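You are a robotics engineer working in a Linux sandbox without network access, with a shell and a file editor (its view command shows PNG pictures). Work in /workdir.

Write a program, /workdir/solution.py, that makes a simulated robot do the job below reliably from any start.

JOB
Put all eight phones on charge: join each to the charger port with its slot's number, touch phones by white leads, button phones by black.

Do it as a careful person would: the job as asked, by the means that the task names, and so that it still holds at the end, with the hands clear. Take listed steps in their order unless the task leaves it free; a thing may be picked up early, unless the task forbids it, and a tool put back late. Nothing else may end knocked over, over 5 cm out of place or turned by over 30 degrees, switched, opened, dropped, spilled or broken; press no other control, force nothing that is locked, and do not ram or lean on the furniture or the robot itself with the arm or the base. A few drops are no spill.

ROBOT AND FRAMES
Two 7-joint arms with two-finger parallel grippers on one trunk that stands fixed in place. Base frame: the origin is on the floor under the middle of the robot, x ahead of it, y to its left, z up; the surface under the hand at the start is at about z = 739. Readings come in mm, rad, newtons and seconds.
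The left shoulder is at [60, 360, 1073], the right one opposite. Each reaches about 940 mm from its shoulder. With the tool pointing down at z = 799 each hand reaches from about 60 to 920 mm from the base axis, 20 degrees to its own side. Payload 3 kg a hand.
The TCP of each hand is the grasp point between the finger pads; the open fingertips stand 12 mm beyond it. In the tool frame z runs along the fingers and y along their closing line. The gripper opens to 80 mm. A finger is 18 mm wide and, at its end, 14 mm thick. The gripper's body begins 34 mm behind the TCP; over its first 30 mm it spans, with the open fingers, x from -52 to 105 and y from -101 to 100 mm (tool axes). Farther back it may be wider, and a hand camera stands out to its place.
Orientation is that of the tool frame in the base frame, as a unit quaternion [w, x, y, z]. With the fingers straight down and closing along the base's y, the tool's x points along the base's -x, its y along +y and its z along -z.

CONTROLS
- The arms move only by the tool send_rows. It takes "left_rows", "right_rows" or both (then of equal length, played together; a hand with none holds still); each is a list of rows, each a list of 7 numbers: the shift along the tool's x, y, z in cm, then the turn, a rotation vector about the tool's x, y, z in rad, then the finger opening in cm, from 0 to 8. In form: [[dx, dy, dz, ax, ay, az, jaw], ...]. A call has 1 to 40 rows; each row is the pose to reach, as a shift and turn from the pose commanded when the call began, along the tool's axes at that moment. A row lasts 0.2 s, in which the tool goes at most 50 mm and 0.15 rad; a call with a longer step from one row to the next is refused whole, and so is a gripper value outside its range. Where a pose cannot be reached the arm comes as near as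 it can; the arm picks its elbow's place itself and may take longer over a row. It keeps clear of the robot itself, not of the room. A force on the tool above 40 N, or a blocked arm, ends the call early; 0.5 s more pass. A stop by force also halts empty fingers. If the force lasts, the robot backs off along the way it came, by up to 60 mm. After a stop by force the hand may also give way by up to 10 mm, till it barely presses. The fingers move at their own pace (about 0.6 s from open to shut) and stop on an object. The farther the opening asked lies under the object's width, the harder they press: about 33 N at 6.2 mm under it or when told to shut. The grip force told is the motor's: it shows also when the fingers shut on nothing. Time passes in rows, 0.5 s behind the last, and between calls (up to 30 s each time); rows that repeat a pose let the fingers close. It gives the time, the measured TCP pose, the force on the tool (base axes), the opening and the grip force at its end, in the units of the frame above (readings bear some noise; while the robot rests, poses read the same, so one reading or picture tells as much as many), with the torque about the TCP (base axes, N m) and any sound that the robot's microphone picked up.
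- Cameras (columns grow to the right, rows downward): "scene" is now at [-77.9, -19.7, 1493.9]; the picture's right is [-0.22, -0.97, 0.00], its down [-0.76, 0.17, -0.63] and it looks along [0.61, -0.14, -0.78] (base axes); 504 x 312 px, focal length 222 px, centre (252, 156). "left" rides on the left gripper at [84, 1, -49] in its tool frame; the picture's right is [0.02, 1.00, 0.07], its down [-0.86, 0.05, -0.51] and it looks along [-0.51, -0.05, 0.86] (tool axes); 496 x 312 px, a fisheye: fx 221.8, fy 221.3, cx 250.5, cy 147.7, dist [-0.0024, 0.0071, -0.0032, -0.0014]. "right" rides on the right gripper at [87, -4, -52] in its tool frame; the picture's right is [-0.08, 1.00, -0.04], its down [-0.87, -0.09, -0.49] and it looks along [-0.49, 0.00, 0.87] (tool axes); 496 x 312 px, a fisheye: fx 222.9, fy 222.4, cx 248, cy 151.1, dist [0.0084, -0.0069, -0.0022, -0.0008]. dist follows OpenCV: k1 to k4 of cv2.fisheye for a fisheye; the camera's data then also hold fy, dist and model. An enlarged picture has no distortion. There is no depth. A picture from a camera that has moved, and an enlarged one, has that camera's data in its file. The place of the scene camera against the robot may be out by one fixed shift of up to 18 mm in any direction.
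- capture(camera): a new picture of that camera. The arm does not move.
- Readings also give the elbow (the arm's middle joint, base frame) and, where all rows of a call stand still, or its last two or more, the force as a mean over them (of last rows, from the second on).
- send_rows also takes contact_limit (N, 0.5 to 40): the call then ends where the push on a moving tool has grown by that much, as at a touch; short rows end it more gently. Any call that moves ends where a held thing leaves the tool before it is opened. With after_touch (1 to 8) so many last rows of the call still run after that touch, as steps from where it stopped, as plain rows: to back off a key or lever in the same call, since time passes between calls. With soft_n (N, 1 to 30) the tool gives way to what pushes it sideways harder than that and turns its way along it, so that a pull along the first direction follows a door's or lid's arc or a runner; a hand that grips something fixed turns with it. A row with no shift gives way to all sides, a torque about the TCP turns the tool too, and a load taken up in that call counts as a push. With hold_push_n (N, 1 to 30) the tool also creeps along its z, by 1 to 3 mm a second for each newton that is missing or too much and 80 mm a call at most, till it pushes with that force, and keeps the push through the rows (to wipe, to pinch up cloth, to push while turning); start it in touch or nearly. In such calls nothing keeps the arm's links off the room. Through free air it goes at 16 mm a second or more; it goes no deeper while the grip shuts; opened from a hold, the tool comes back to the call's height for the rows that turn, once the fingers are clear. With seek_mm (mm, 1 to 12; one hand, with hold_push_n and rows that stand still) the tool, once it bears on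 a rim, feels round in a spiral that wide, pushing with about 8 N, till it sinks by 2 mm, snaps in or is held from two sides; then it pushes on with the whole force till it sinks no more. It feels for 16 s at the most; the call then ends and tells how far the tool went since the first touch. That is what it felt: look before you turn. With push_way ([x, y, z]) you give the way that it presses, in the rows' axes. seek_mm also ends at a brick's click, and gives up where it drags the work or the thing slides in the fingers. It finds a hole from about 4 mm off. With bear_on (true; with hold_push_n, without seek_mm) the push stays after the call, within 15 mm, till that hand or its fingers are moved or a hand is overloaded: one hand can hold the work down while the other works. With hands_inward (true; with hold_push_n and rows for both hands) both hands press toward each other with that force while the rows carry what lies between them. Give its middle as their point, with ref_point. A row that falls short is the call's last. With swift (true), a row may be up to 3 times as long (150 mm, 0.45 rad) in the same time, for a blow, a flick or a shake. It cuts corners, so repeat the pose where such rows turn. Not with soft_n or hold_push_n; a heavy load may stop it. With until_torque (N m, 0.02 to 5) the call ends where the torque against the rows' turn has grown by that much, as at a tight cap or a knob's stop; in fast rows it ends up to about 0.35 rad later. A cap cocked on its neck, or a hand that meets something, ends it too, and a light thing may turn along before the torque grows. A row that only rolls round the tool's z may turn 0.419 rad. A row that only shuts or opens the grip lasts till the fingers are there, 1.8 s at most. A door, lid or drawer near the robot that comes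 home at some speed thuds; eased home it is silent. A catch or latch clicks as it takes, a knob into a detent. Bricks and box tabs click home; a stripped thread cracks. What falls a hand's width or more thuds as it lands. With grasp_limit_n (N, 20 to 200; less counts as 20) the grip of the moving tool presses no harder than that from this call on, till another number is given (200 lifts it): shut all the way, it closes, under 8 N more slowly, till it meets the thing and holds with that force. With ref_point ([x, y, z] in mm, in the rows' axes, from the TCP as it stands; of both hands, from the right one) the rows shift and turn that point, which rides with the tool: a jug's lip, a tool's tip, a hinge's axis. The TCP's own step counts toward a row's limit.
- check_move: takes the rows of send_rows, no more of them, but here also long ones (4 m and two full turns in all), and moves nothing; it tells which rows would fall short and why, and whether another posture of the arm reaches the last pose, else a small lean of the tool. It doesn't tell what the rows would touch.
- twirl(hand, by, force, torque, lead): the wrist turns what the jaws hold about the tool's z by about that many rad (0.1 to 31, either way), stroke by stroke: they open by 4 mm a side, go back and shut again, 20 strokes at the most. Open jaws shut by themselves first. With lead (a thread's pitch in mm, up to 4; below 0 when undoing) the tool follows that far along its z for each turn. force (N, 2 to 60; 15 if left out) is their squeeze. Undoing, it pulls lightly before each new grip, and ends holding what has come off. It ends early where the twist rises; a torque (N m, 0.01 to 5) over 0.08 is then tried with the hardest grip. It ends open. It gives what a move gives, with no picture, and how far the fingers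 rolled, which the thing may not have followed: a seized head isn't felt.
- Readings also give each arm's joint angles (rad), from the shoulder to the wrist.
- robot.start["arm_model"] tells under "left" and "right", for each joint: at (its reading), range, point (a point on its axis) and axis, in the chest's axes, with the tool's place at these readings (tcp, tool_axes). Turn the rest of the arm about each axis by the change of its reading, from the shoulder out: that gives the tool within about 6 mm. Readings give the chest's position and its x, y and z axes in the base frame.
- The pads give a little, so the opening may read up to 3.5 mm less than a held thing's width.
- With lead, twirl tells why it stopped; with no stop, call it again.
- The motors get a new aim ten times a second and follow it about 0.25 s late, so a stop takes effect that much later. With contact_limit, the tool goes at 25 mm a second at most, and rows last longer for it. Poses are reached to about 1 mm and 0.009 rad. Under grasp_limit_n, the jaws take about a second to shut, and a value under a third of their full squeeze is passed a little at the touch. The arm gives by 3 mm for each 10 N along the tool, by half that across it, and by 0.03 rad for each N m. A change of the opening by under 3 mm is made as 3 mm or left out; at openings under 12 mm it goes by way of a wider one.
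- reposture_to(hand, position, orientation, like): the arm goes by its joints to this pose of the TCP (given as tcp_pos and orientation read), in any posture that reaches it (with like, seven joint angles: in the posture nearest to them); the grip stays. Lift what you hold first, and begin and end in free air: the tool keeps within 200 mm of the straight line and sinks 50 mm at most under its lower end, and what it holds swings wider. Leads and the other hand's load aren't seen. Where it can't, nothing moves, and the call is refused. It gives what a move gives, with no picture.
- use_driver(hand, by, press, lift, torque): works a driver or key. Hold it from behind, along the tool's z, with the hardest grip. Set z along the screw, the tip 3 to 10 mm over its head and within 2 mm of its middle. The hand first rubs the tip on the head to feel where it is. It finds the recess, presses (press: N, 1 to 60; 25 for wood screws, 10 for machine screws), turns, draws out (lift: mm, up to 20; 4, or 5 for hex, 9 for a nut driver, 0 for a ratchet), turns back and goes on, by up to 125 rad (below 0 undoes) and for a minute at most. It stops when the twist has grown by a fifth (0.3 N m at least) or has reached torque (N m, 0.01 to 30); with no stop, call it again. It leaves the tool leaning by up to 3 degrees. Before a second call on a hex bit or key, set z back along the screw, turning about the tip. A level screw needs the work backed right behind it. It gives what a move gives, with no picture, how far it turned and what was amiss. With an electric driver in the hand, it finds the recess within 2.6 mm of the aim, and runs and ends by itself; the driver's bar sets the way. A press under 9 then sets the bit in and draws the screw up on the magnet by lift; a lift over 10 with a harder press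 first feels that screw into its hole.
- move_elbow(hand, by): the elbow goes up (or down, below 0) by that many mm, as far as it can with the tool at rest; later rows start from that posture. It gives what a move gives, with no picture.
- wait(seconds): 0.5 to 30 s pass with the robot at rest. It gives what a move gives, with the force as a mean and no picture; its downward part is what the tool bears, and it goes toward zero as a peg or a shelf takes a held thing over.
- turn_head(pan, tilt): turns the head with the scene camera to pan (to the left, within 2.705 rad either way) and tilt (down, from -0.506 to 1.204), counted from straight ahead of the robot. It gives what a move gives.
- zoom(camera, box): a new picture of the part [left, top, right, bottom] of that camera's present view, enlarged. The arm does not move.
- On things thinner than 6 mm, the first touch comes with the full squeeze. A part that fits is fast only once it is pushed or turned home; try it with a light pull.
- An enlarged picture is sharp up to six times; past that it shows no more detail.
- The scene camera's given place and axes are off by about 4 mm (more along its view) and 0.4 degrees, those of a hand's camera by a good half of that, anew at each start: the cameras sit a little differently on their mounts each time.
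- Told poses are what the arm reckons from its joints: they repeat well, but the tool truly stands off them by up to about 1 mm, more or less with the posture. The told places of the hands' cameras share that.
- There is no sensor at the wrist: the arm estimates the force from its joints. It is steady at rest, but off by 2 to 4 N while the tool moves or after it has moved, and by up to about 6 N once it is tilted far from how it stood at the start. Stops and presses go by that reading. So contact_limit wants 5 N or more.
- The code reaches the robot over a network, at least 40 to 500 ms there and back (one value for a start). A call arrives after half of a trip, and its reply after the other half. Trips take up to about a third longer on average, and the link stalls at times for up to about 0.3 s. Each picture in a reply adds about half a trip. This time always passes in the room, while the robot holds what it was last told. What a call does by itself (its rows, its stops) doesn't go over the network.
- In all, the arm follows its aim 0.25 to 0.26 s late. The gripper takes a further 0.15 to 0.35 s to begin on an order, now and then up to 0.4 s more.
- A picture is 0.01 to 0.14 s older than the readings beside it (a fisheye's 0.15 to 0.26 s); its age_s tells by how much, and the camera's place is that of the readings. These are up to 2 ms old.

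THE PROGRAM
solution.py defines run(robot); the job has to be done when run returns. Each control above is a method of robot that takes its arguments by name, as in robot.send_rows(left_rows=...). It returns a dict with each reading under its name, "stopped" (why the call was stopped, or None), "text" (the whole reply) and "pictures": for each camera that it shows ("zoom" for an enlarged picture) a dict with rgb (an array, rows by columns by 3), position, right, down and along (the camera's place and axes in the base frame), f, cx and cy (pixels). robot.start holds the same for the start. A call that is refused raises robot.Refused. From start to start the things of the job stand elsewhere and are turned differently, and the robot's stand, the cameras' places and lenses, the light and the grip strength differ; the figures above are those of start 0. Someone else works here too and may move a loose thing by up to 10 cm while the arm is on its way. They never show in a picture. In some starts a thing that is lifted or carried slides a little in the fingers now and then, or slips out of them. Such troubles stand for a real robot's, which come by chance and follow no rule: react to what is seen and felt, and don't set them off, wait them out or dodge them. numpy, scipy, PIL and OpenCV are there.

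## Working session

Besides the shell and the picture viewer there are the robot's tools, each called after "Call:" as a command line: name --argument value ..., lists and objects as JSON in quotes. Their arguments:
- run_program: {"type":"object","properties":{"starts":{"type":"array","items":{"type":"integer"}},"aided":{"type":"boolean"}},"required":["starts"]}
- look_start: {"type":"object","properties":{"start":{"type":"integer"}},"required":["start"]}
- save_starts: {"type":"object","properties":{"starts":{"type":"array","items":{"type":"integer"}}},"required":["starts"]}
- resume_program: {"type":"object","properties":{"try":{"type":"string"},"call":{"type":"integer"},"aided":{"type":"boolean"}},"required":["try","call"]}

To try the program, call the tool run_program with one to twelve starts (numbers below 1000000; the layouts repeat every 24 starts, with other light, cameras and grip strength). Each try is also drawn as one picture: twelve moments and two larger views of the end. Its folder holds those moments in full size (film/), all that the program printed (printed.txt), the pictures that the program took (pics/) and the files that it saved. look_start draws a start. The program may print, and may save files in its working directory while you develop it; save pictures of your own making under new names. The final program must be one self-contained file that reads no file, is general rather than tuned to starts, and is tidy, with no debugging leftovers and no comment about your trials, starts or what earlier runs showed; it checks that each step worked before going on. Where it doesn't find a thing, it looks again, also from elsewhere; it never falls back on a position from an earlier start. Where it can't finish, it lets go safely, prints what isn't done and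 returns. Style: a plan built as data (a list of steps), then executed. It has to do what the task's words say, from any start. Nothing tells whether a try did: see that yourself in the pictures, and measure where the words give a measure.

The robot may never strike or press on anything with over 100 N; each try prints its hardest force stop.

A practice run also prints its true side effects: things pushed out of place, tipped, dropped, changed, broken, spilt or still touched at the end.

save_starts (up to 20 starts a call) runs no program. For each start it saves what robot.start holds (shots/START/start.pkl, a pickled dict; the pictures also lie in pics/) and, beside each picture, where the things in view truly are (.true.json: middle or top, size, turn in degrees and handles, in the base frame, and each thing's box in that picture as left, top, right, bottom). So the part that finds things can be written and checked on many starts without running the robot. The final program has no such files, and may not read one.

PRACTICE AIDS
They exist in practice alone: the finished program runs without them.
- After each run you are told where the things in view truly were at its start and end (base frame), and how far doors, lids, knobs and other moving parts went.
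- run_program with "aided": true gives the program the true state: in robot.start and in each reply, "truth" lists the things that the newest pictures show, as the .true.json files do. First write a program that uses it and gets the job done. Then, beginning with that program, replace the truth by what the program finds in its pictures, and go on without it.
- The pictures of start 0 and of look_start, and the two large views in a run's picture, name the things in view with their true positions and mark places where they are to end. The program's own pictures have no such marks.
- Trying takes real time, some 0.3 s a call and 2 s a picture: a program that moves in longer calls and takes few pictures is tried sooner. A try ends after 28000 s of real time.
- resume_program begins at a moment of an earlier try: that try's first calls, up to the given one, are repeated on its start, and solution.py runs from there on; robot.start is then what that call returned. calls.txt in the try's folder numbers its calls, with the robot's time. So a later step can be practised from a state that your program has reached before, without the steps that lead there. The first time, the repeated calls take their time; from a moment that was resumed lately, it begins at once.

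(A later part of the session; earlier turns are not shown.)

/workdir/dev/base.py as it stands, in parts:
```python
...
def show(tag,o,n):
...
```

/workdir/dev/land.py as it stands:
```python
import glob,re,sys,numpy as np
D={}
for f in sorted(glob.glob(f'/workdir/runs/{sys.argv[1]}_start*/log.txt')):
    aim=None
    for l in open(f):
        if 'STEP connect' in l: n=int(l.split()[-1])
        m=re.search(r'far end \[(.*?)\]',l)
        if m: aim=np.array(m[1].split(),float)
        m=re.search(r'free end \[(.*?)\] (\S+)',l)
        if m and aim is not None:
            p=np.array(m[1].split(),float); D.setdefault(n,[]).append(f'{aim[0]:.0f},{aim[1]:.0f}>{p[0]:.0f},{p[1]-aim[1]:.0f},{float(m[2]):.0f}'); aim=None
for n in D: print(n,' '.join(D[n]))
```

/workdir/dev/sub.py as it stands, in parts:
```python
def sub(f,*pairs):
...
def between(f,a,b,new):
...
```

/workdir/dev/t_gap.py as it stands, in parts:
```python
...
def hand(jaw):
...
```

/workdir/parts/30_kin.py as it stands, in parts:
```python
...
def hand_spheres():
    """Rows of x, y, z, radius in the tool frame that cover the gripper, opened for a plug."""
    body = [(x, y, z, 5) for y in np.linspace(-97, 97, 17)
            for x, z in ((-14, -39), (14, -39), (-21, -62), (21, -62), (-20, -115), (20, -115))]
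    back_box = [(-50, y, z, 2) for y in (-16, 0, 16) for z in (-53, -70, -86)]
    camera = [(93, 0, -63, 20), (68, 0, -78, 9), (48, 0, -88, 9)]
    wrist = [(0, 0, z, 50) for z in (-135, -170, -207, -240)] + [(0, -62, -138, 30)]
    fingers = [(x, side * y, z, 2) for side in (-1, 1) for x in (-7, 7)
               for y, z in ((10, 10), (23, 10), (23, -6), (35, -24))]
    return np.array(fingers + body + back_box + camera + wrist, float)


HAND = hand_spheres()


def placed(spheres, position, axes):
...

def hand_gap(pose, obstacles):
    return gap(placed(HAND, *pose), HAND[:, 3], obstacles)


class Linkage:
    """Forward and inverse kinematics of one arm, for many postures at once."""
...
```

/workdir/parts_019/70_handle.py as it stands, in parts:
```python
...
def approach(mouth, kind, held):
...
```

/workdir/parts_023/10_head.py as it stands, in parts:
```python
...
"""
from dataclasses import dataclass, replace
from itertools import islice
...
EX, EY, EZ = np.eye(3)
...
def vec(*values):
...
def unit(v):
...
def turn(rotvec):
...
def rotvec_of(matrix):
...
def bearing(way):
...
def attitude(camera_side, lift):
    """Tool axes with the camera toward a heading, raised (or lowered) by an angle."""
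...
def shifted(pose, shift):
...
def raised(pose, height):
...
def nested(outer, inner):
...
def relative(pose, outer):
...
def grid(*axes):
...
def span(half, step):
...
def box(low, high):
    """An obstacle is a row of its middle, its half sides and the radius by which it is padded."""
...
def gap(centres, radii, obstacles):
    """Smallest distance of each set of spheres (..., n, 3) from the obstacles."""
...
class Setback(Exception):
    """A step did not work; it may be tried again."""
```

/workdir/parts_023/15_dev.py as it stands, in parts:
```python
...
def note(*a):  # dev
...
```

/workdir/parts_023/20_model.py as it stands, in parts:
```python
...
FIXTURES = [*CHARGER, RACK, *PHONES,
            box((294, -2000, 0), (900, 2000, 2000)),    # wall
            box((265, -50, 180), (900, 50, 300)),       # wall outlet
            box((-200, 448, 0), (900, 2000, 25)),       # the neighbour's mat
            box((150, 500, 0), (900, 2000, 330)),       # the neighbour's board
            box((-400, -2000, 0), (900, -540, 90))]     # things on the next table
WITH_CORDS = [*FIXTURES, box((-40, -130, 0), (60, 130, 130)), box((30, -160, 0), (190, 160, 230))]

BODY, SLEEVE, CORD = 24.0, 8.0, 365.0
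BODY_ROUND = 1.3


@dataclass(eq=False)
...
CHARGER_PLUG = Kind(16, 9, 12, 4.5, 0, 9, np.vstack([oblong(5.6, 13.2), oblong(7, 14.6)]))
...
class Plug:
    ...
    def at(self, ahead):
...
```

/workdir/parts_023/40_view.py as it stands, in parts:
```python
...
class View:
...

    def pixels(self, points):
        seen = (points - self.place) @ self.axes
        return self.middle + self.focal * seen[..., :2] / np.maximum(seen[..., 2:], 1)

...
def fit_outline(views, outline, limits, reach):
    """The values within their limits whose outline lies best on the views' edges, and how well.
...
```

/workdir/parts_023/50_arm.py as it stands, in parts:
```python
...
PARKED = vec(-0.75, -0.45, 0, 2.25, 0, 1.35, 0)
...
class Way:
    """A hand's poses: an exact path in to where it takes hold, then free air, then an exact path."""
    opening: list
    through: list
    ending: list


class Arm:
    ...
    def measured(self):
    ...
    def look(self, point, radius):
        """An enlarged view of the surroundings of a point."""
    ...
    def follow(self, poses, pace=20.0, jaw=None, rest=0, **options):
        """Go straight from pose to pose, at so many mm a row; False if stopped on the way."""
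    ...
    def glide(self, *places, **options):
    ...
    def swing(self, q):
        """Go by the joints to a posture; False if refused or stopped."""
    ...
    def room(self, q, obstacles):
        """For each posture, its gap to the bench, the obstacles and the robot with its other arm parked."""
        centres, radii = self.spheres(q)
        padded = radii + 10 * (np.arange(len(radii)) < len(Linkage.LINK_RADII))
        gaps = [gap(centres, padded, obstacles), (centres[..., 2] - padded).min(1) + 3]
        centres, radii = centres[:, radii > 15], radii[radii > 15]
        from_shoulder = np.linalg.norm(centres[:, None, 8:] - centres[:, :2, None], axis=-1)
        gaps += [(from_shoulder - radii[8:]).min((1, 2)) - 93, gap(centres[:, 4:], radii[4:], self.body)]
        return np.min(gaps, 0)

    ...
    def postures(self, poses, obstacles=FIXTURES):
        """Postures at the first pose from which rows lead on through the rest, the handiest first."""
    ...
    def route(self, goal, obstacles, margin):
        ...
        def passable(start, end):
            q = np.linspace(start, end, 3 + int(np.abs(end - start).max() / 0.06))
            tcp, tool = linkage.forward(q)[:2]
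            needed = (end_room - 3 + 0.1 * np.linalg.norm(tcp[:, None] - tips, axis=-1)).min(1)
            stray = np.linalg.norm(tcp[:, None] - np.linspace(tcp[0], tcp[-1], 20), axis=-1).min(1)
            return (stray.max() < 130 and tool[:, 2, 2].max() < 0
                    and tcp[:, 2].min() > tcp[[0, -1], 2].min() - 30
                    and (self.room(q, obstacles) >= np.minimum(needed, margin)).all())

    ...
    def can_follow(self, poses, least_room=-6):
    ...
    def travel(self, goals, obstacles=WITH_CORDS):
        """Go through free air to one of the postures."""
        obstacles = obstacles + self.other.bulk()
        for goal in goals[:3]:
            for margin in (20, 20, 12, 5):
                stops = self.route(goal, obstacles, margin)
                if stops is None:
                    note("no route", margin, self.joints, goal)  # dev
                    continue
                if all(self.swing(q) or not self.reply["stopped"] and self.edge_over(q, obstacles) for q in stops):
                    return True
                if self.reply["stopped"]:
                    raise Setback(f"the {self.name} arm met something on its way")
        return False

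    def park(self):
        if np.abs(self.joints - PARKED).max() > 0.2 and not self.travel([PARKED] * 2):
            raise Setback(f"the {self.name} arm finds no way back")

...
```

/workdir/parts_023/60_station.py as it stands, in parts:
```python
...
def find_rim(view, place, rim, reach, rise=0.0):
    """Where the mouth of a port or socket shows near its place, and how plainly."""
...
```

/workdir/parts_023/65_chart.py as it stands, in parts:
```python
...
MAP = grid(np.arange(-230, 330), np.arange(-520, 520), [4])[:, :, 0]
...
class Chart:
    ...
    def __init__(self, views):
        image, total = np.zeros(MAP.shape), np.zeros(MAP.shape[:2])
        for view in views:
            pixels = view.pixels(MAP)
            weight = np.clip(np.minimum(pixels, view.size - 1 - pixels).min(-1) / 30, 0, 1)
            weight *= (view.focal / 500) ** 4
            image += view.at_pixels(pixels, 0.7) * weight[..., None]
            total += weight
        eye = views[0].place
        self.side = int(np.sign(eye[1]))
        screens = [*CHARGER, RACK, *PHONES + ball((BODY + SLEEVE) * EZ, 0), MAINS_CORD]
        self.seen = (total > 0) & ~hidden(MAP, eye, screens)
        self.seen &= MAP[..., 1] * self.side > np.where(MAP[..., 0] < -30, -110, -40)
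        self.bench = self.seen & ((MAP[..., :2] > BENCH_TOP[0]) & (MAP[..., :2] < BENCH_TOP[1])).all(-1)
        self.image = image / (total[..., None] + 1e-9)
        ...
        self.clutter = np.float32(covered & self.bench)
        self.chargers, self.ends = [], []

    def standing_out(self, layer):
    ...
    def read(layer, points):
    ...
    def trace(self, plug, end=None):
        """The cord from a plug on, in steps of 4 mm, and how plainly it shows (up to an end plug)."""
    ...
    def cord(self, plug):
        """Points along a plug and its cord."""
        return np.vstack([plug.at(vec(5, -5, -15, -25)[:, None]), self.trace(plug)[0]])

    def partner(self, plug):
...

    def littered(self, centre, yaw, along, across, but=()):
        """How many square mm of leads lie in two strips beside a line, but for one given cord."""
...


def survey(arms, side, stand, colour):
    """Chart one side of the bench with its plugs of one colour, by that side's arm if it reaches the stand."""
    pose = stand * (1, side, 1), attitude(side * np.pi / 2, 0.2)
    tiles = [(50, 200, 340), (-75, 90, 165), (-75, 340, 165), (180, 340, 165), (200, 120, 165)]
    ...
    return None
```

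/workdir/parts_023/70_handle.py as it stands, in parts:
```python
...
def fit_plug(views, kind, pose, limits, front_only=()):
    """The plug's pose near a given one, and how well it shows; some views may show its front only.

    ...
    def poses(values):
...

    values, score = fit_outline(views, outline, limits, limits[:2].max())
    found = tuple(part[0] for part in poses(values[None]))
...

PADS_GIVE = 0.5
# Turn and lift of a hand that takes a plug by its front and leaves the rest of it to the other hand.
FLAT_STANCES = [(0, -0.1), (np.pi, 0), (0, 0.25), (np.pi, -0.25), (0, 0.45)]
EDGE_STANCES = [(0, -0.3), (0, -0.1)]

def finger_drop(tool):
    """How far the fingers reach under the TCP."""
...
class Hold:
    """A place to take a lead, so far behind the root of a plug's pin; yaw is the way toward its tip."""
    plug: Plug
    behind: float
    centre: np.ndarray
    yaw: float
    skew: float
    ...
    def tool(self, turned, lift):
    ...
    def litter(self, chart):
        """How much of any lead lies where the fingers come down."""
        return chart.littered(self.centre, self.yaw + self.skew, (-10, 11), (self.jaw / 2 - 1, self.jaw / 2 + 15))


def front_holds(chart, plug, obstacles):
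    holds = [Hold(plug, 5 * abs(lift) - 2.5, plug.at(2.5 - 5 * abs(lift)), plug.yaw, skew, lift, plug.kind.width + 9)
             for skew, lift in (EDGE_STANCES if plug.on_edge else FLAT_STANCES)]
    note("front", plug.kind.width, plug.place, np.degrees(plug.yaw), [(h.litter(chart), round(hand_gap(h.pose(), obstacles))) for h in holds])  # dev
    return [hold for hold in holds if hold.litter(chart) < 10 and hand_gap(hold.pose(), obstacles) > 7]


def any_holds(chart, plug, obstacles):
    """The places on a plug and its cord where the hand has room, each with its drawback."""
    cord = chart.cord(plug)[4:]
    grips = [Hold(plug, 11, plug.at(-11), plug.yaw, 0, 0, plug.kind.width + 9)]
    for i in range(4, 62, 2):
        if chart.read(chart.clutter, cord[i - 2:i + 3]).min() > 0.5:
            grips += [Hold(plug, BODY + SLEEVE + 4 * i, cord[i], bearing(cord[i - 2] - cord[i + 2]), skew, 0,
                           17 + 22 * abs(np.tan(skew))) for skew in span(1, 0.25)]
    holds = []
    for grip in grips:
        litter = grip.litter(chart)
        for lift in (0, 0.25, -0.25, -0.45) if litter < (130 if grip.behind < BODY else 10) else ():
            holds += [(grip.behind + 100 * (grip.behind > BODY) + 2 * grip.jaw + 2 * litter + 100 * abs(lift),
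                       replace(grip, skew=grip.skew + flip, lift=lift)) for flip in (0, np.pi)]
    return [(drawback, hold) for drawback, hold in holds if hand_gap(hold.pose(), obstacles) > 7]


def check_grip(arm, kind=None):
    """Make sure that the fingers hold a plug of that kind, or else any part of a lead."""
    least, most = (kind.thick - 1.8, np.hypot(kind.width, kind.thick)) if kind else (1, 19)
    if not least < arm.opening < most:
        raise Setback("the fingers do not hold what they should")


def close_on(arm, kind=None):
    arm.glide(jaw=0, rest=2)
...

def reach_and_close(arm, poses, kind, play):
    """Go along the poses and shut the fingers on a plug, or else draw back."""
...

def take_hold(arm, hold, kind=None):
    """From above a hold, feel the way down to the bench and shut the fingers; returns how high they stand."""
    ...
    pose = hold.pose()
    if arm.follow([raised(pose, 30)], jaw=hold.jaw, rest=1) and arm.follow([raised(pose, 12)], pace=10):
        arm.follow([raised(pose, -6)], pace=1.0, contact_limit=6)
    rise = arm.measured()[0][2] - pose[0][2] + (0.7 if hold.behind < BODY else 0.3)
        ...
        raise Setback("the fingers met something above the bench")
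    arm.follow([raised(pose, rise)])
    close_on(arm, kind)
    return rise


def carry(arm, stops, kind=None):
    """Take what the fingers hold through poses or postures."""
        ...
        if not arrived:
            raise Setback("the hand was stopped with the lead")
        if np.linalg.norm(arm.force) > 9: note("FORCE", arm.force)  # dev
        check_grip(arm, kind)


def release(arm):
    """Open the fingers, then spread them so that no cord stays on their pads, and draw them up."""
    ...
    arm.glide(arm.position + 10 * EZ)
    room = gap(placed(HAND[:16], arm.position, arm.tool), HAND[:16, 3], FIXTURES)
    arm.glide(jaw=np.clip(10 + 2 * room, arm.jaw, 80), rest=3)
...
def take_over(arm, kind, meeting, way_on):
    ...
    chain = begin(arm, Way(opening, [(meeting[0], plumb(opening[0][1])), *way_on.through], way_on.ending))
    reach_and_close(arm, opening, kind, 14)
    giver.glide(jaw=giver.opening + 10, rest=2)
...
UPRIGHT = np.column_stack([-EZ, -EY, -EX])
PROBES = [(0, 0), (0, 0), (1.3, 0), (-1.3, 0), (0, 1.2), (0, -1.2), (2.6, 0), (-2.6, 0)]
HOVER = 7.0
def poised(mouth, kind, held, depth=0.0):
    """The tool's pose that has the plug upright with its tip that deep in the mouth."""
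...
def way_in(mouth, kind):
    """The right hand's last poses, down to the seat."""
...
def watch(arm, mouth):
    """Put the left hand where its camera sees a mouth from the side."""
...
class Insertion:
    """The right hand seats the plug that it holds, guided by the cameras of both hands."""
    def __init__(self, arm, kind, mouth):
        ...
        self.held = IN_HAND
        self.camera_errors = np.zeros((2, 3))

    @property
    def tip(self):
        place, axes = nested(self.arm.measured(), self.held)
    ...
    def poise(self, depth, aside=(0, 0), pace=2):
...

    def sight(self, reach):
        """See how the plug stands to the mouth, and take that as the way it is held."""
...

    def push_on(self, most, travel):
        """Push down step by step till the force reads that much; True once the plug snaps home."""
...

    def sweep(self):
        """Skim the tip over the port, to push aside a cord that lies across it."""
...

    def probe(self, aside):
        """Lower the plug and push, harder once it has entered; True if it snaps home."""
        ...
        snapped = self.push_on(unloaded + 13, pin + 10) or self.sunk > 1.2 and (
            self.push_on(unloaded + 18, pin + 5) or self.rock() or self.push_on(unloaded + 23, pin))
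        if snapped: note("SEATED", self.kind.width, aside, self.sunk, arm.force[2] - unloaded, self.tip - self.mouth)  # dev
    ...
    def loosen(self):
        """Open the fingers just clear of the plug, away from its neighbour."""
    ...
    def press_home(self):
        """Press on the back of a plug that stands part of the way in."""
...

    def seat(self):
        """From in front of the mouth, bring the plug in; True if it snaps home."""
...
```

```bash
cd /workdir && cat > /tmp/e1.py <<'E'
exec(open('/workdir/dev/sub.py').read())
sub('20_model.py',
"box((294, -2000, 0), (900, 2000, 2000)),    # wall","box((302, -2000, 0), (900, 2000, 2000)),    # wall",
"WITH_CORDS = [","OVER_PHONES = box((80, -145, 0), (175, 145, 200))\nWITH_CORDS = [")
sub('30_kin.py',
'''def hand_gap(pose, obstacles):
    return gap(placed(HAND, *pose), HAND[:, 3], obstacles)
''','''def hand_gap(pose, obstacles, jaw=22):
    spheres = HAND.copy()
    spheres[FINGERS, 1] += np.sign(spheres[FINGERS, 1]) * (jaw - 22) / 2
    return gap(placed(spheres, *pose), HAND[:, 3], obstacles)
''',
"HAND = hand_spheres()\n","HAND, FINGERS = hand_spheres(), slice(16)\n",
"opened for a plug.","opened to 22 mm.")
sub('50_arm.py',
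'''        padded = radii + 10 * (np.arange(len(radii)) < len(Linkage.LINK_RADII))
        gaps = [gap(centres, padded, obstacles), (centres[..., 2] - padded).min(1) + 3]
''','''        links = np.arange(len(radii)) < len(Linkage.LINK_RADII)
        padded = radii + 10 * links
        gaps = [gap(centres, padded, obstacles), (centres[..., 2] - padded).min(1) + 3,
                gap(centres[:, links], radii[links], [OVER_PHONES])]
''',
"tool[:, 2, 2].max() < 0\n","tool[:, 2, 2].max() < max(0, *tool[[0, -1], 2, 2] + 0.05)\n",
"for margin in (20, 20, 12, 5):","for margin in (20, 20, 12, 5, 0):",
'''        if np.abs(self.joints - PARKED).max() > 0.2 and not self.travel([PARKED] * 2):
''','''        if np.abs(self.joints - PARKED).max() > 0.2 and not (
                self.travel([PARKED] * 2) or self.travel([PARKED], FIXTURES) or self.swing(PARKED)):
''')
E
python /tmp/e1.py; python dev/land.py 023; python dev/lg.py 023 0 1300 1345 'fit|probe|mouth|PRESS|no snap|rock'; python dev/lg.py 023 2 1335 1372 'fit|probe|PRESS|no snap';  python dev/lg.py 023 6 750 792 'fit|probe|PRESS|no snap'; python dev/lg.py 023 6 1420 1494 'fit|probe|PRESS|no snap'; python dev/lg.py 023 7 535 581 'fit|probe|PRESS|no snap'; python dev/lg.py 023 10 1075 1135 'fit|probe|PRESS|no snap'
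```

```text
8 -120,133>-116,-94,118 -90,81>-74,-103,109 -90,159>-87,-92,105 -90,159>-90,-94,102 -90,185>-89,-91,101 -90,159>-83,-95,101 -90,185>-86,-96,101 -90,185>-85,-98,104 -90,185>-99,-94,113 -120,55>-95,-83,118 -90,81>-68,-101,98 -90,133>-86,-92,103
7 -90,215>-87,-101,101 -90,215>-85,-96,102 -90,215>-87,-101,101 -90,215>-23,-58,-54 -90,215>-96,-105,103 -90,215>-82,-107,103 -90,215>-84,-104,97 -90,215>-86,-98,95 -90,215>-87,-97,101 -90,215>-81,-95,91 -90,215>-87,-100,104 -90,215>-103,-112,123
6 -90,245>-70,-109,120 -90,245>-77,-85,113 -90,245>-72,-109,105 -90,245>-71,-104,105 -90,245>-79,-81,104 -120,245>-92,-114,115 -90,245>-75,-83,103 -90,245>-76,-86,107 -90,245>-67,-107,115 -90,245>-73,-98,128 -90,245>-77,-83,110
5 -90,275>-76,-102,113 -90,275>-98,-103,109 -90,275>-66,-109,119 -90,275>-82,-104,116 -90,275>-77,-86,117 -90,275>-61,-93,97 -90,275>-79,-127,84 -90,275>-67,-117,118 -90,275>-70,-104,118 -90,275>-72,-108,119 -90,275>-68,-110,122
4 -90,305>-93,-73,134 -90,305>-88,-77,121 -90,305>-91,-86,127 -90,305>-93,-74,125 -90,305>-76,-71,115 -90,305>-89,-79,131 -90,305>-81,-71,113 -90,305>-90,-77,135 -90,305>-87,-77,116 -90,305>-90,-75,117 -90,305>-82,-72,122 -90,305>-82,-75,112
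3 -90,335>-88,-78,117 -90,335>-71,-100,111 -90,335>-90,-99,89 -90,335>-90,-83,125 -90,335>-121,-58,135 -90,335>-95,-90,122 -90,335>-82,-86,108 -90,335>-99,-88,126 -90,335>-88,-78,122 -90,335>-99,-85,124 -90,335>-117,-60,132
2 -90,365>-74,-86,126 -90,365>-68,-90,103 -90,365>-73,-84,125 -90,365>-70,-84,120 -90,365>-75,-105,111 -90,365>-76,-108,117 -90,365>-66,-235,127 -90,365>-68,-74,121 -90,365>-73,-81,124 -90,365>-72,-112,123
1 -90,395>-66,-103,115 -90,395>-84,-92,116 -90,395>-93,-104,132 -90,395>-76,-105,128 -90,395>-74,-87,107
1318 mouth [-0.09 -0.89 -0.34] 0.56
1318 mouth [1.1 0.02 -0.47] 0.66
1318 fit 1317 12 0.36 [-0.06 -1.3 -6.0] [0. -3.7 0.77]
1321 mouth [-0.1 -0.58 -0.58] 0.50
1321 mouth [1.3 0.02 -0.51] 0.65
1321 fit 1320 12 0.35 [0.26 0.22 1.6] [-0. -6.4 0.71]
1324 probe (0, 0) 1.1 [0.7 0.08 9.9] [0.32 -0.09 -1.1]
1327 rock [0. 1. 0.] 2.8 [1.0 1.0 18]
1328 rock [-0. -1. -0.] 2.7 [1.5 1.8 18]
1329 rock [1. 0. 0.] 3.0 [1.9 0.42 19]
1330 rock [-1. -0. -0.] 3.0 [1.8 -0.1 19]
1331 rock [0. 0. 0.] 3.1 [1.7 0.5 18]
1335 fit 1334 12 0.34 [1.5 0.54 2.0] [-0. -1.4 -1.8]
1335 no snap, sunk 4.7
1335 PRESS HOME 4.7
1343 fit 1342 12 0.36 [0.24 0.44 -2.3] [0. 8.7 0.81]
1346 fit 1345 12 0.37 [1.1 0.48 -0.48] [-0. -1.6 0.13]
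1349 probe (0, 0) 1.7 [0.38 1.5 7.6] [-0.51 0.02 -1.7]
1361 fit 1360 12 0.33 [-0.56 -0.09 0.16] [-0. -2.5 -0.44]
1361 no snap, sunk 3.7
1361 PRESS HOME 3.7
756 fit 755 9.5 0.35 [-4.4 -1.1 -6.1] [-0. 4.2 3.]
759 fit 758 9.5 0.28 [0.52 0.06 0.47] [-0. 3.2 0.28]
762 probe (0, 0) 2.6 [-0.27 -0.81 4.6] [-0.23 0.45 -2.6]
773 fit 772 9.5 0.26 [-0.97 1.7 0.32] [-0. -2.3 0.28]
773 no snap, sunk 8.1
773 PRESS HOME 8.1
1421 fit 1420 16 0.36 [-0.16 0.28 -0.] [0. 0.46 0.06]
1427 probe (-1.3, 0) 0.37 [-2.7 0.78 10] [-3.1 1.0 -0.37]
1431 fit 1430 16 0.37 [-0.05 -0.09 -0.09] [0. -0.65 0.16]
1431 no snap, sunk 0.02
1434 fit 1433 16 0.36 [-0.03 -0.16 0.26] [-0. 0.01 -0.3]
1440 probe (0, 1.2) 0.59 [3.3 2.5 9.1] [0.87 1.5 -0.59]
1444 fit 1443 16 0.38 [0.47 -0.08 -0.42] [0. -1.3 -0.09]
1444 no snap, sunk -0.05
1447 fit 1446 16 0.39 [-0.21 0.46 -0.06] [-0. 0.02 0.03]
1453 probe (0, -1.2) -0.07 [0.27 5.3 8.9] [-0.84 0.93 0.07]
1457 fit 1456 16 0.39 [-0.11 0.06 -0.19] [0. 2.8 0.37]
1457 no snap, sunk -0.91
1460 fit 1459 16 0.34 [0.25 -0.34 -0.45] [0. -4.3 -0.41]
1466 probe (2.6, 0) 0.90 [0.42 -0.48 8.1] [3.0 -0.64 -0.9]
1471 fit 1470 16 0.32 [2.6 0.3 0.51] [-0. -3.2 -0.19]
1471 no snap, sunk 3.0
1474 fit 1473 16 0.30 [-2.7 -0.33 -0.78] [-0. 5.9 -0.16]
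1480 probe (-2.6, 0) 1.7 [-0.57 -3.1 5.8] [-2.7 -0.76 -1.7]
1492 fit 1491 16 0.39 [-3.1 -0.09 0.01] [0. 6.4 0.52]
1492 no snap, sunk -0.89
540 fit 539 9.5 0.38 [-0.77 0.14 -2.7] [0. 7.3 0.7]
543 fit 542 9.5 0.36 [1.2 -0.24 1.2] [-0. 3.5 -0.09]
546 probe (0, 0) 4.7 [-0.1 0.99 2.] [0.34 -0.27 -4.7]
562 fit 561 9.5 0.34 [-1.7 -0.56 4.7] [0. -7.4 -0.05]
562 no snap, sunk 13
562 PRESS HOME 13
1096 fit 1095 12 0.43 [-1.3 -0.77 -3.0] [0. -4.8 -0.46]
1099 fit 1098 12 0.35 [0.23 1.6 -0.73] [-0. -2.7 -0.38]
1102 probe (0, 0) -0.33 [1.8 2.1 11] [-0.43 0.59 0.33]
1106 fit 1105 12 0.41 [0.28 -0.75 0.8] [-0. 2.1 0.37]
1106 no snap, sunk -0.13
1109 fit 1108 12 0.39 [-0.26 0.14 -0.02] [-0. -4.2 -0.04]
1112 probe (0, 0) -0.27 [-0.46 1.4 12] [0.4 -0.69 0.27]
1116 fit 1115 12 0.43 [0.25 -0.4 0.45] [0. 4.4 0.23]
1116 no snap, sunk -0.02
1119 fit 1118 12 0.40 [-0.6 0.03 0.12] [0. 1.0 0.06]
1122 probe (1.3, 0) -0.58 [-1.4 0.24 12] [2.3 0.28 0.58]
1126 fit 1125 12 0.46 [0.48 0.07 -0.73] [-0. -2.1 0.11]
1126 no snap, sunk -0.17
1129 fit 1128 12 0.39 [-0.03 -0.28 -0.04] [-0. -0.45 -0.]
1132 probe (-1.3, 0) 1.3 [2.5 1.1 8.5] [-1.6 -0.29 -1.3]
```

```bash
cd /workdir && python dev/sv.py 023 6 230 26 0:1320 2:1345 6:755,758 7:539,542 10:1098 11:790 6:1473
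```

```text
(no output)
```

View /workdir/pics/a.png

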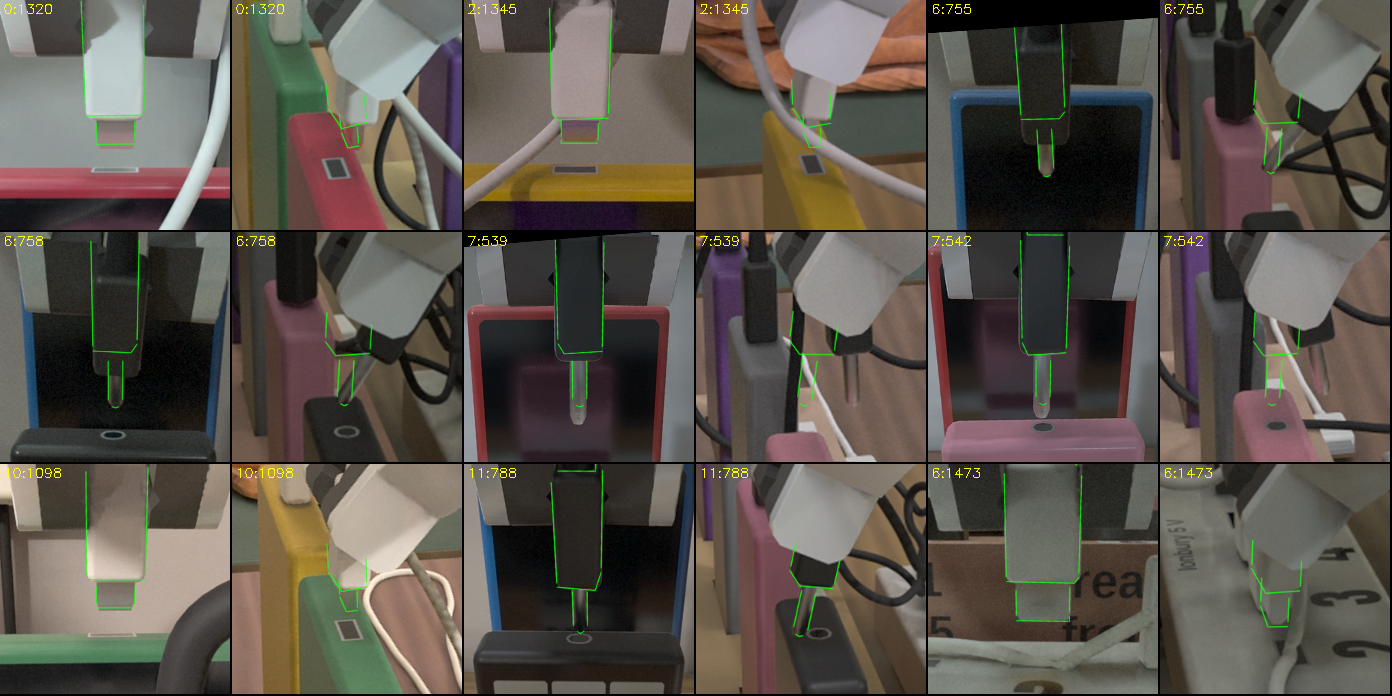

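```bash
cd /workdir && cat > /tmp/e2.py <<'E'
exec(open('/workdir/dev/sub.py').read())
sub('20_model.py',"BODY_ROUND = 1.3\n","BODY_ROUND = 1.3\nFOLD = BODY + SLEEVE + CORD / 2   # a cord keeps a bend this far behind a plug's front\n")
sub('40_view.py','''    def pixels(self, points):
''','''    def take_away(self, background):
        """Leave only what differs from an earlier view of the same box."""
        now, before = (np.sqrt(np.float32(view.picture["rgb"])) for view in (self, background))
        self.picture, self.blurred = {**self.picture, "rgb": (10 + now - before).clip(0) ** 2}, {}

    def pixels(self, points):
''')
sub('50_arm.py','''    through: list
    ending: list
''','''    through: list
    ending: list
    drags: bool = False
''')
sub('65_chart.py',"self.chargers, self.ends = [], []\n","self.chargers, self.ends, self.traced = [], [], {}\n",
'''        """Points along a plug and its cord."""
        return np.vstack([plug.at(vec(5, -5, -15, -25)[:, None]), self.trace(plug)[0]])
''','''        """Points along a plug and its cord, 4 mm apart."""
        if plug not in self.traced:
            self.traced[plug] = np.vstack([plug.at(-np.arange(0, BODY + SLEEVE, 4)[:, None]), self.trace(plug)[0]])
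        return self.traced[plug]
''')
between('65_chart.py','    def littered(','\n\ndef survey','''    def others(self, plug):
        """Where leads lie, but for the one with this plug."""
        cord, layer = self.cord(plug), self.clutter.copy()
        far_plug = cord[-1] + unit(cord[-1] - cord[-5]) * vec(-12, 24)[:, None]
        for line, width in ((cord, 8), (plug.at(vec(8, -20)[:, None]), 22), (far_plug, 22)):
            cv2.polylines(layer, [np.int32(np.rint(line - MAP[0, 0]))[:, 1::-1].copy()], False, 0, width)
        return layer

    def crossings(self, plug):
        """How far behind a plug's front other leads lie on its lead, or may do so."""
        cord = self.cord(plug)
        line = np.linspace(cord[:-1], cord[1:], 4, False, axis=1).reshape(-1, 3)
        aside = np.cross(EZ, unit(np.gradient(line, axis=0)))
        layer = self.cords[plug.colour]
        alike = self.others(plug) * (layer > 0.5 * np.median(self.read(layer, line)))
        left, right = (self.read(alike, line + way * aside) > 0.5 for way in (7, -7))
        crossed = (left | right) & np.all([np.convolve(side, np.ones(61), "same") > 1 for side in (left, right)], 0)
        if plug.colour == "black":
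            crossed |= np.min([self.read(self.bright * self.bench, line + way * aside) for way in span(2, 1)], 0) > 0.3
        return 4 + np.flatnonzero(crossed[4:int(CORD)])

    def littered(self, centre, yaw, along, across, but=None):
        """How many square mm of leads lie in two strips beside a line, but for the lead with a given plug."""
        points = grid(np.arange(*along), np.r_[np.arange(*across), -np.arange(*across)], [0])
        points = centre + points.reshape(-1, 3) @ turn(EZ * yaw).T
        return int(np.sum(self.read(self.others(but) if but else self.clutter, points) > 0.5))
''')

sub('70_handle.py','''    """A place to take a lead, so far behind the root of a plug's pin; yaw is the way toward its tip."""
''','''    """A place to take a lead, so far behind the root of a plug's pin; yaw is the way toward its tip.

    With a jaw of 0 the shut fingers come down beside the cord, to rake it along.
    """
''',
'''        return chart.littered(self.centre, self.yaw + self.skew, (-10, 11), (self.jaw / 2 - 1, self.jaw / 2 + 15))
''','''        return chart.littered(self.centre, self.yaw + self.skew, (-10, 11), (self.jaw / 2 - 1, self.jaw / 2 + 15))

    def has_room(self, obstacles):
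        return hand_gap(self.pose(), obstacles, self.jaw) > 4

    def snags(self, crossings):
        """Whether a lead that lies across would catch in the cord's bend as this one is lifted."""
        return any(min(self.behind, FOLD - 35) < behind < max(self.behind, FOLD + 35) for behind in crossings)
''',
"if hold.litter(chart) < 10 and hand_gap(hold.pose(), obstacles) > 7]","if hold.litter(chart) < 10 and hold.has_room(obstacles)]",
"if kind else (1, 19)","if kind else (0.4, 19)",
'''    if arm.follow([raised(pose, 30)], jaw=hold.jaw, rest=1) and arm.follow([raised(pose, 12)], pace=10):
''','''    arm.glide(jaw=hold.jaw, rest=3)
    if arm.follow([raised(pose, 30), raised(pose, 20), raised(pose, 12)]):
''',
'''    arm.follow([raised(pose, rise)])
    close_on(arm, kind)
''','''    arm.follow([raised(pose, rise)])
    if hold.jaw:
        close_on(arm, kind)
''',
"room = gap(placed(HAND[:16], arm.position, arm.tool), HAND[:16, 3], FIXTURES)","room = gap(placed(HAND[FINGERS], arm.position, arm.tool), HAND[FINGERS, 3], FIXTURES)",
'''            raise Setback("the hand was stopped with the lead")
''','''            raise Setback("the hand was stopped with the lead")
        if "pop" in arm.reply.get("heard", ""):
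            raise Setback("the lead was pulled out of its port")
''',
"reach_and_close(arm, opening, kind, 14)","reach_and_close(arm, opening, kind.width + 14, kind)",
"values, score = fit_outline(views, outline, limits, limits[:2].max())","values, score = fit_outline(views, outline, limits, limits[:2].max())")
between('70_handle.py','def any_holds(','def check_grip','''def any_holds(chart, plug, obstacles):
    """The places on a plug and its cord where the hand has room, each with its drawback."""
    cord = chart.cord(plug)
    grips = [(60, Hold(plug, 11, plug.at(-11), plug.yaw, 0, 0, plug.kind.width + 9))]
    for i in range(12, 94, 2):
        behind, yaw = 4 * i, bearing(cord[i - 2] - cord[i + 2])
        if chart.read(chart.clutter, cord[i - 2:i + 3]).min() < 0.5:
            continue
        for skew in span(0.75, 0.25) if behind < 280 else ():
            jaw = 17 + 22 * abs(np.tan(skew))
            drawback = 100 + 2 * jaw + (behind if behind <= SHORT_END else 160 + 1.5 * abs(behind - FOLD))
            grips.append((drawback, Hold(plug, behind, cord[i], yaw, skew, 0, jaw)))
        if AT_WALL < cord[i, 0] < cord[int(FOLD / 2) - i, 0] - 15 and abs(np.sin(yaw)) > 0.7:
            inside = cord[i] + (12 + 14 * abs(np.cos(yaw))) * EX
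            grips.append((400 + 0.3 * abs(behind - FOLD), Hold(plug, FOLD, inside, np.pi, 0, 0, 0)))
    holds = []
    for drawback, grip in grips:
        litter = grip.litter(chart)
        for lift in (0, 0.25, -0.25, -0.45) if litter < (130 if grip.behind < BODY else 10 if grip.jaw else 40) else ():
            holds += [(drawback + 2 * litter + abs(lift) * (100 + 400 * abs(grip.skew)),
                       replace(grip, skew=grip.skew + flip, lift=lift)) for flip in (0, np.pi)]
    return [(drawback, hold) for drawback, hold in holds if hold.has_room(obstacles)]


''')
sub('70_handle.py',"PADS_GIVE = 0.5\n","PADS_GIVE = 0.5\nSHORT_END = 115.0   # a lead held farther behind its plug hangs down by both ends\nAT_WALL = 190.0\n")
between('70_handle.py','def reach_and_close(','def take_hold','''def reach_and_close(arm, poses, jaw, kind=None):
    """Go along the poses and shut the fingers on a plug, or else draw back."""
    arm.glide(jaw=jaw, rest=3)
    try:
        if not arm.follow(poses[1:], pace=5, contact_limit=10):
            raise Setback("the fingers met something on their way to the plug")
        close_on(arm, kind)
    except Setback:
        arm.glide(jaw=jaw, rest=2)
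        arm.follow(poses[-2::-1])
        raise


''')
sub('70_handle.py',"PROBES = [(0, 0), (0, 0), (1.3, 0),","PROBES = [(0, 0), (0, 0), (0, 0), (1.3, 0),",
'''        self.camera_errors = np.zeros((2, 3))

''','''        self.camera_errors = np.zeros((2, 3))
        self.background = self.side_view()

''',
"self.push_on(unloaded + 23, pin))","self.push_on(unloaded + 27, pin))")
between('70_handle.py','    def sight(self, reach):','    def push_on','''    def side_view(self):
        return self.arm.other.look(self.mouth + vec(-6, 0, 16), 38)

    def sight(self, reach):
        """See how the plug stands to the mouth, and take that as the way it is held; False if it doesn't show."""
        views = [self.arm.look((self.mouth + self.tip) / 2 + 12 * EZ, 33), self.side_view()]
        for view, error, most in zip(views, self.camera_errors, (1.3, 2.8)):
            if self.sunk < -4:
                found, score = find_rim(view, self.mouth, self.kind.rim, most, most)
                ray = unit(self.mouth - view.place)
                miss = np.cross(ray, np.cross(found - self.mouth, ray))
                error[:] = miss if score > 0.45 and np.linalg.norm(miss) < most else error
                note("  mouth", miss, score)  # dev
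            view.place = view.place - error
        views[1].take_away(self.background)
        usual = reach * vec(1, 0.5, 1, 0.12 * (self.arm.opening > self.kind.width), 0.03, 0.015)
        pose, score = None, 0.0
        for limits in [usual, usual * (1.6, 1, 2, 1, 3.3, 1)][:1 + (reach > 3)]:
            fit = fit_plug(views, self.kind, nested(self.arm.measured(), self.held), limits, views[1:])
            if fit[1] > max(0.28, score + 0.02):
                pose, score = fit
        if pose:
            self.held = relative(pose, self.arm.measured())
        return bool(pose)

''')
between('70_handle.py','    def sweep(self):','    def probe','''    def sweep(self, way):
        """Skim the tip over the port, to push aside a cord that lies across it."""
        for depth, aside in ((-14, (-20 * way, 12)), (-0.7, (-20 * way, 12)), (-0.7, (7 * way, 2.5))):
            self.poise(depth, aside, pace=5)

''')
between('70_handle.py','    def seat(self):',None,'''    def hover(self):
        """See how the plug is held and bring it over the mouth; False if the hand can't seat it as it is held."""
        arm, crowded = self.arm, self.kind is CHARGER_PLUG
        self.sight(7)
        place, tool = poised(self.mouth, self.kind, self.held, 0.6 * self.kind.pin)
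        if place[2] - finger_drop(tool) < self.mouth[2] or (
                np.linalg.norm(rotvec_of(arm.tool.T @ tool)) > 0.25 and not arm.can_follow([(place, tool)], -3)):
            note("ASKEW", place, rotvec_of(arm.tool.T @ tool))  # dev
            return False
        if crowded and self.tip[0] < self.mouth[0] - 8:
            self.poise(-HOVER, (-18, 2.5), pace=6)
        self.poise(-HOVER, (0, 2.5 * crowded), pace=6)
        self.sight(2.5)
        return True

    def seat(self):
        """From in front of the mouth, bring the plug in; True if it snaps home."""
        arm, pin = self.arm, self.kind.pin
        arm.heard = ""
        for attempt, aside in enumerate(PROBES):
            check_grip(arm)
            if not self.hover():
                break
            if attempt and self.kind is CHARGER_PLUG:
                self.sweep(1 if attempt % 2 else -1)
            if self.probe(aside):
                return True
            felt = self.sunk
            if (self.sight(5) and max(pin / 2, 3.5) < self.sunk < min(felt + 2, pin + 1)
                    and np.linalg.norm((self.tip - self.mouth)[:2]) < 3):
                return self.press_home()
            note("  no snap, sunk", felt, self.sunk, self.tip - self.mouth)  # dev
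            arm.glide(arm.position + (HOVER + max(felt, self.sunk)) * EZ, pace=2)
        return False

    def let_go(self):
        """Lift the fingers off the plug, spread them so that its cord falls free, and straighten the hand."""
        arm = self.arm
        self.loosen()
        arm.glide(arm.position + 26 * EZ, pace=8)
        for jaw in (38, 59, 80):
            arm.glide(arm.position + 10 * EY * (self.kind is CHARGER_PLUG), jaw=jaw, rest=1)
        position, tool = arm.position, arm.tool
        arm.follow([(position + shift, turn(EY * angle) @ tool)
                    for shift, angle in (((-6, 0, 45), 0.2), ((-40, 0, 110), 0.45))])


def pull_out(arm, port):
    """Draw a plug out of its port by its sleeve."""
    sleeve = port + vec(-3, 0, BODY + 14), attitude(np.pi, 0)
    opening = [shifted(sleeve, shift) for shift in ((-50, 0, 120), (-26, 0, 20), (-26, 0, 0), (0, 0, 0))]
    note("UNPLUG")  # dev
    arm.other.park()
    if not arm.travel(arm.postures(opening)):
        raise Setback("the hand finds no way to the port")
    reach_and_close(arm, opening, 15)
    arm.follow([raised(sleeve, 24)], pace=2)
    if "pop" in arm.heard:
        carry(arm, opening[:1])
    else:
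        release(arm)


def plug_in(arm, kind, chain, mouth):
    """Carry the plug in the right hand to a mouth and seat it there."""
    *approach, near, _ = way_in(mouth, kind)
    carry(arm, [*chain, *approach], kind)
    watch(arm.other, mouth)
    insertion = Insertion(arm, kind, mouth)
    carry(arm, [near], kind)
    seated = insertion.seat()
    if seated or arm.jaw:
        with suppress(Setback):
            arm.other.park()
        insertion.let_go()
    else:
        arm.follow([near, *approach[::-1]])
    if not seated:
        raise Setback("the plug does not go in")
''')
sub('10_head.py',"from dataclasses","from contextlib import suppress\nfrom dataclasses")
E
python /tmp/e2.py
```

```text
(no output)
```

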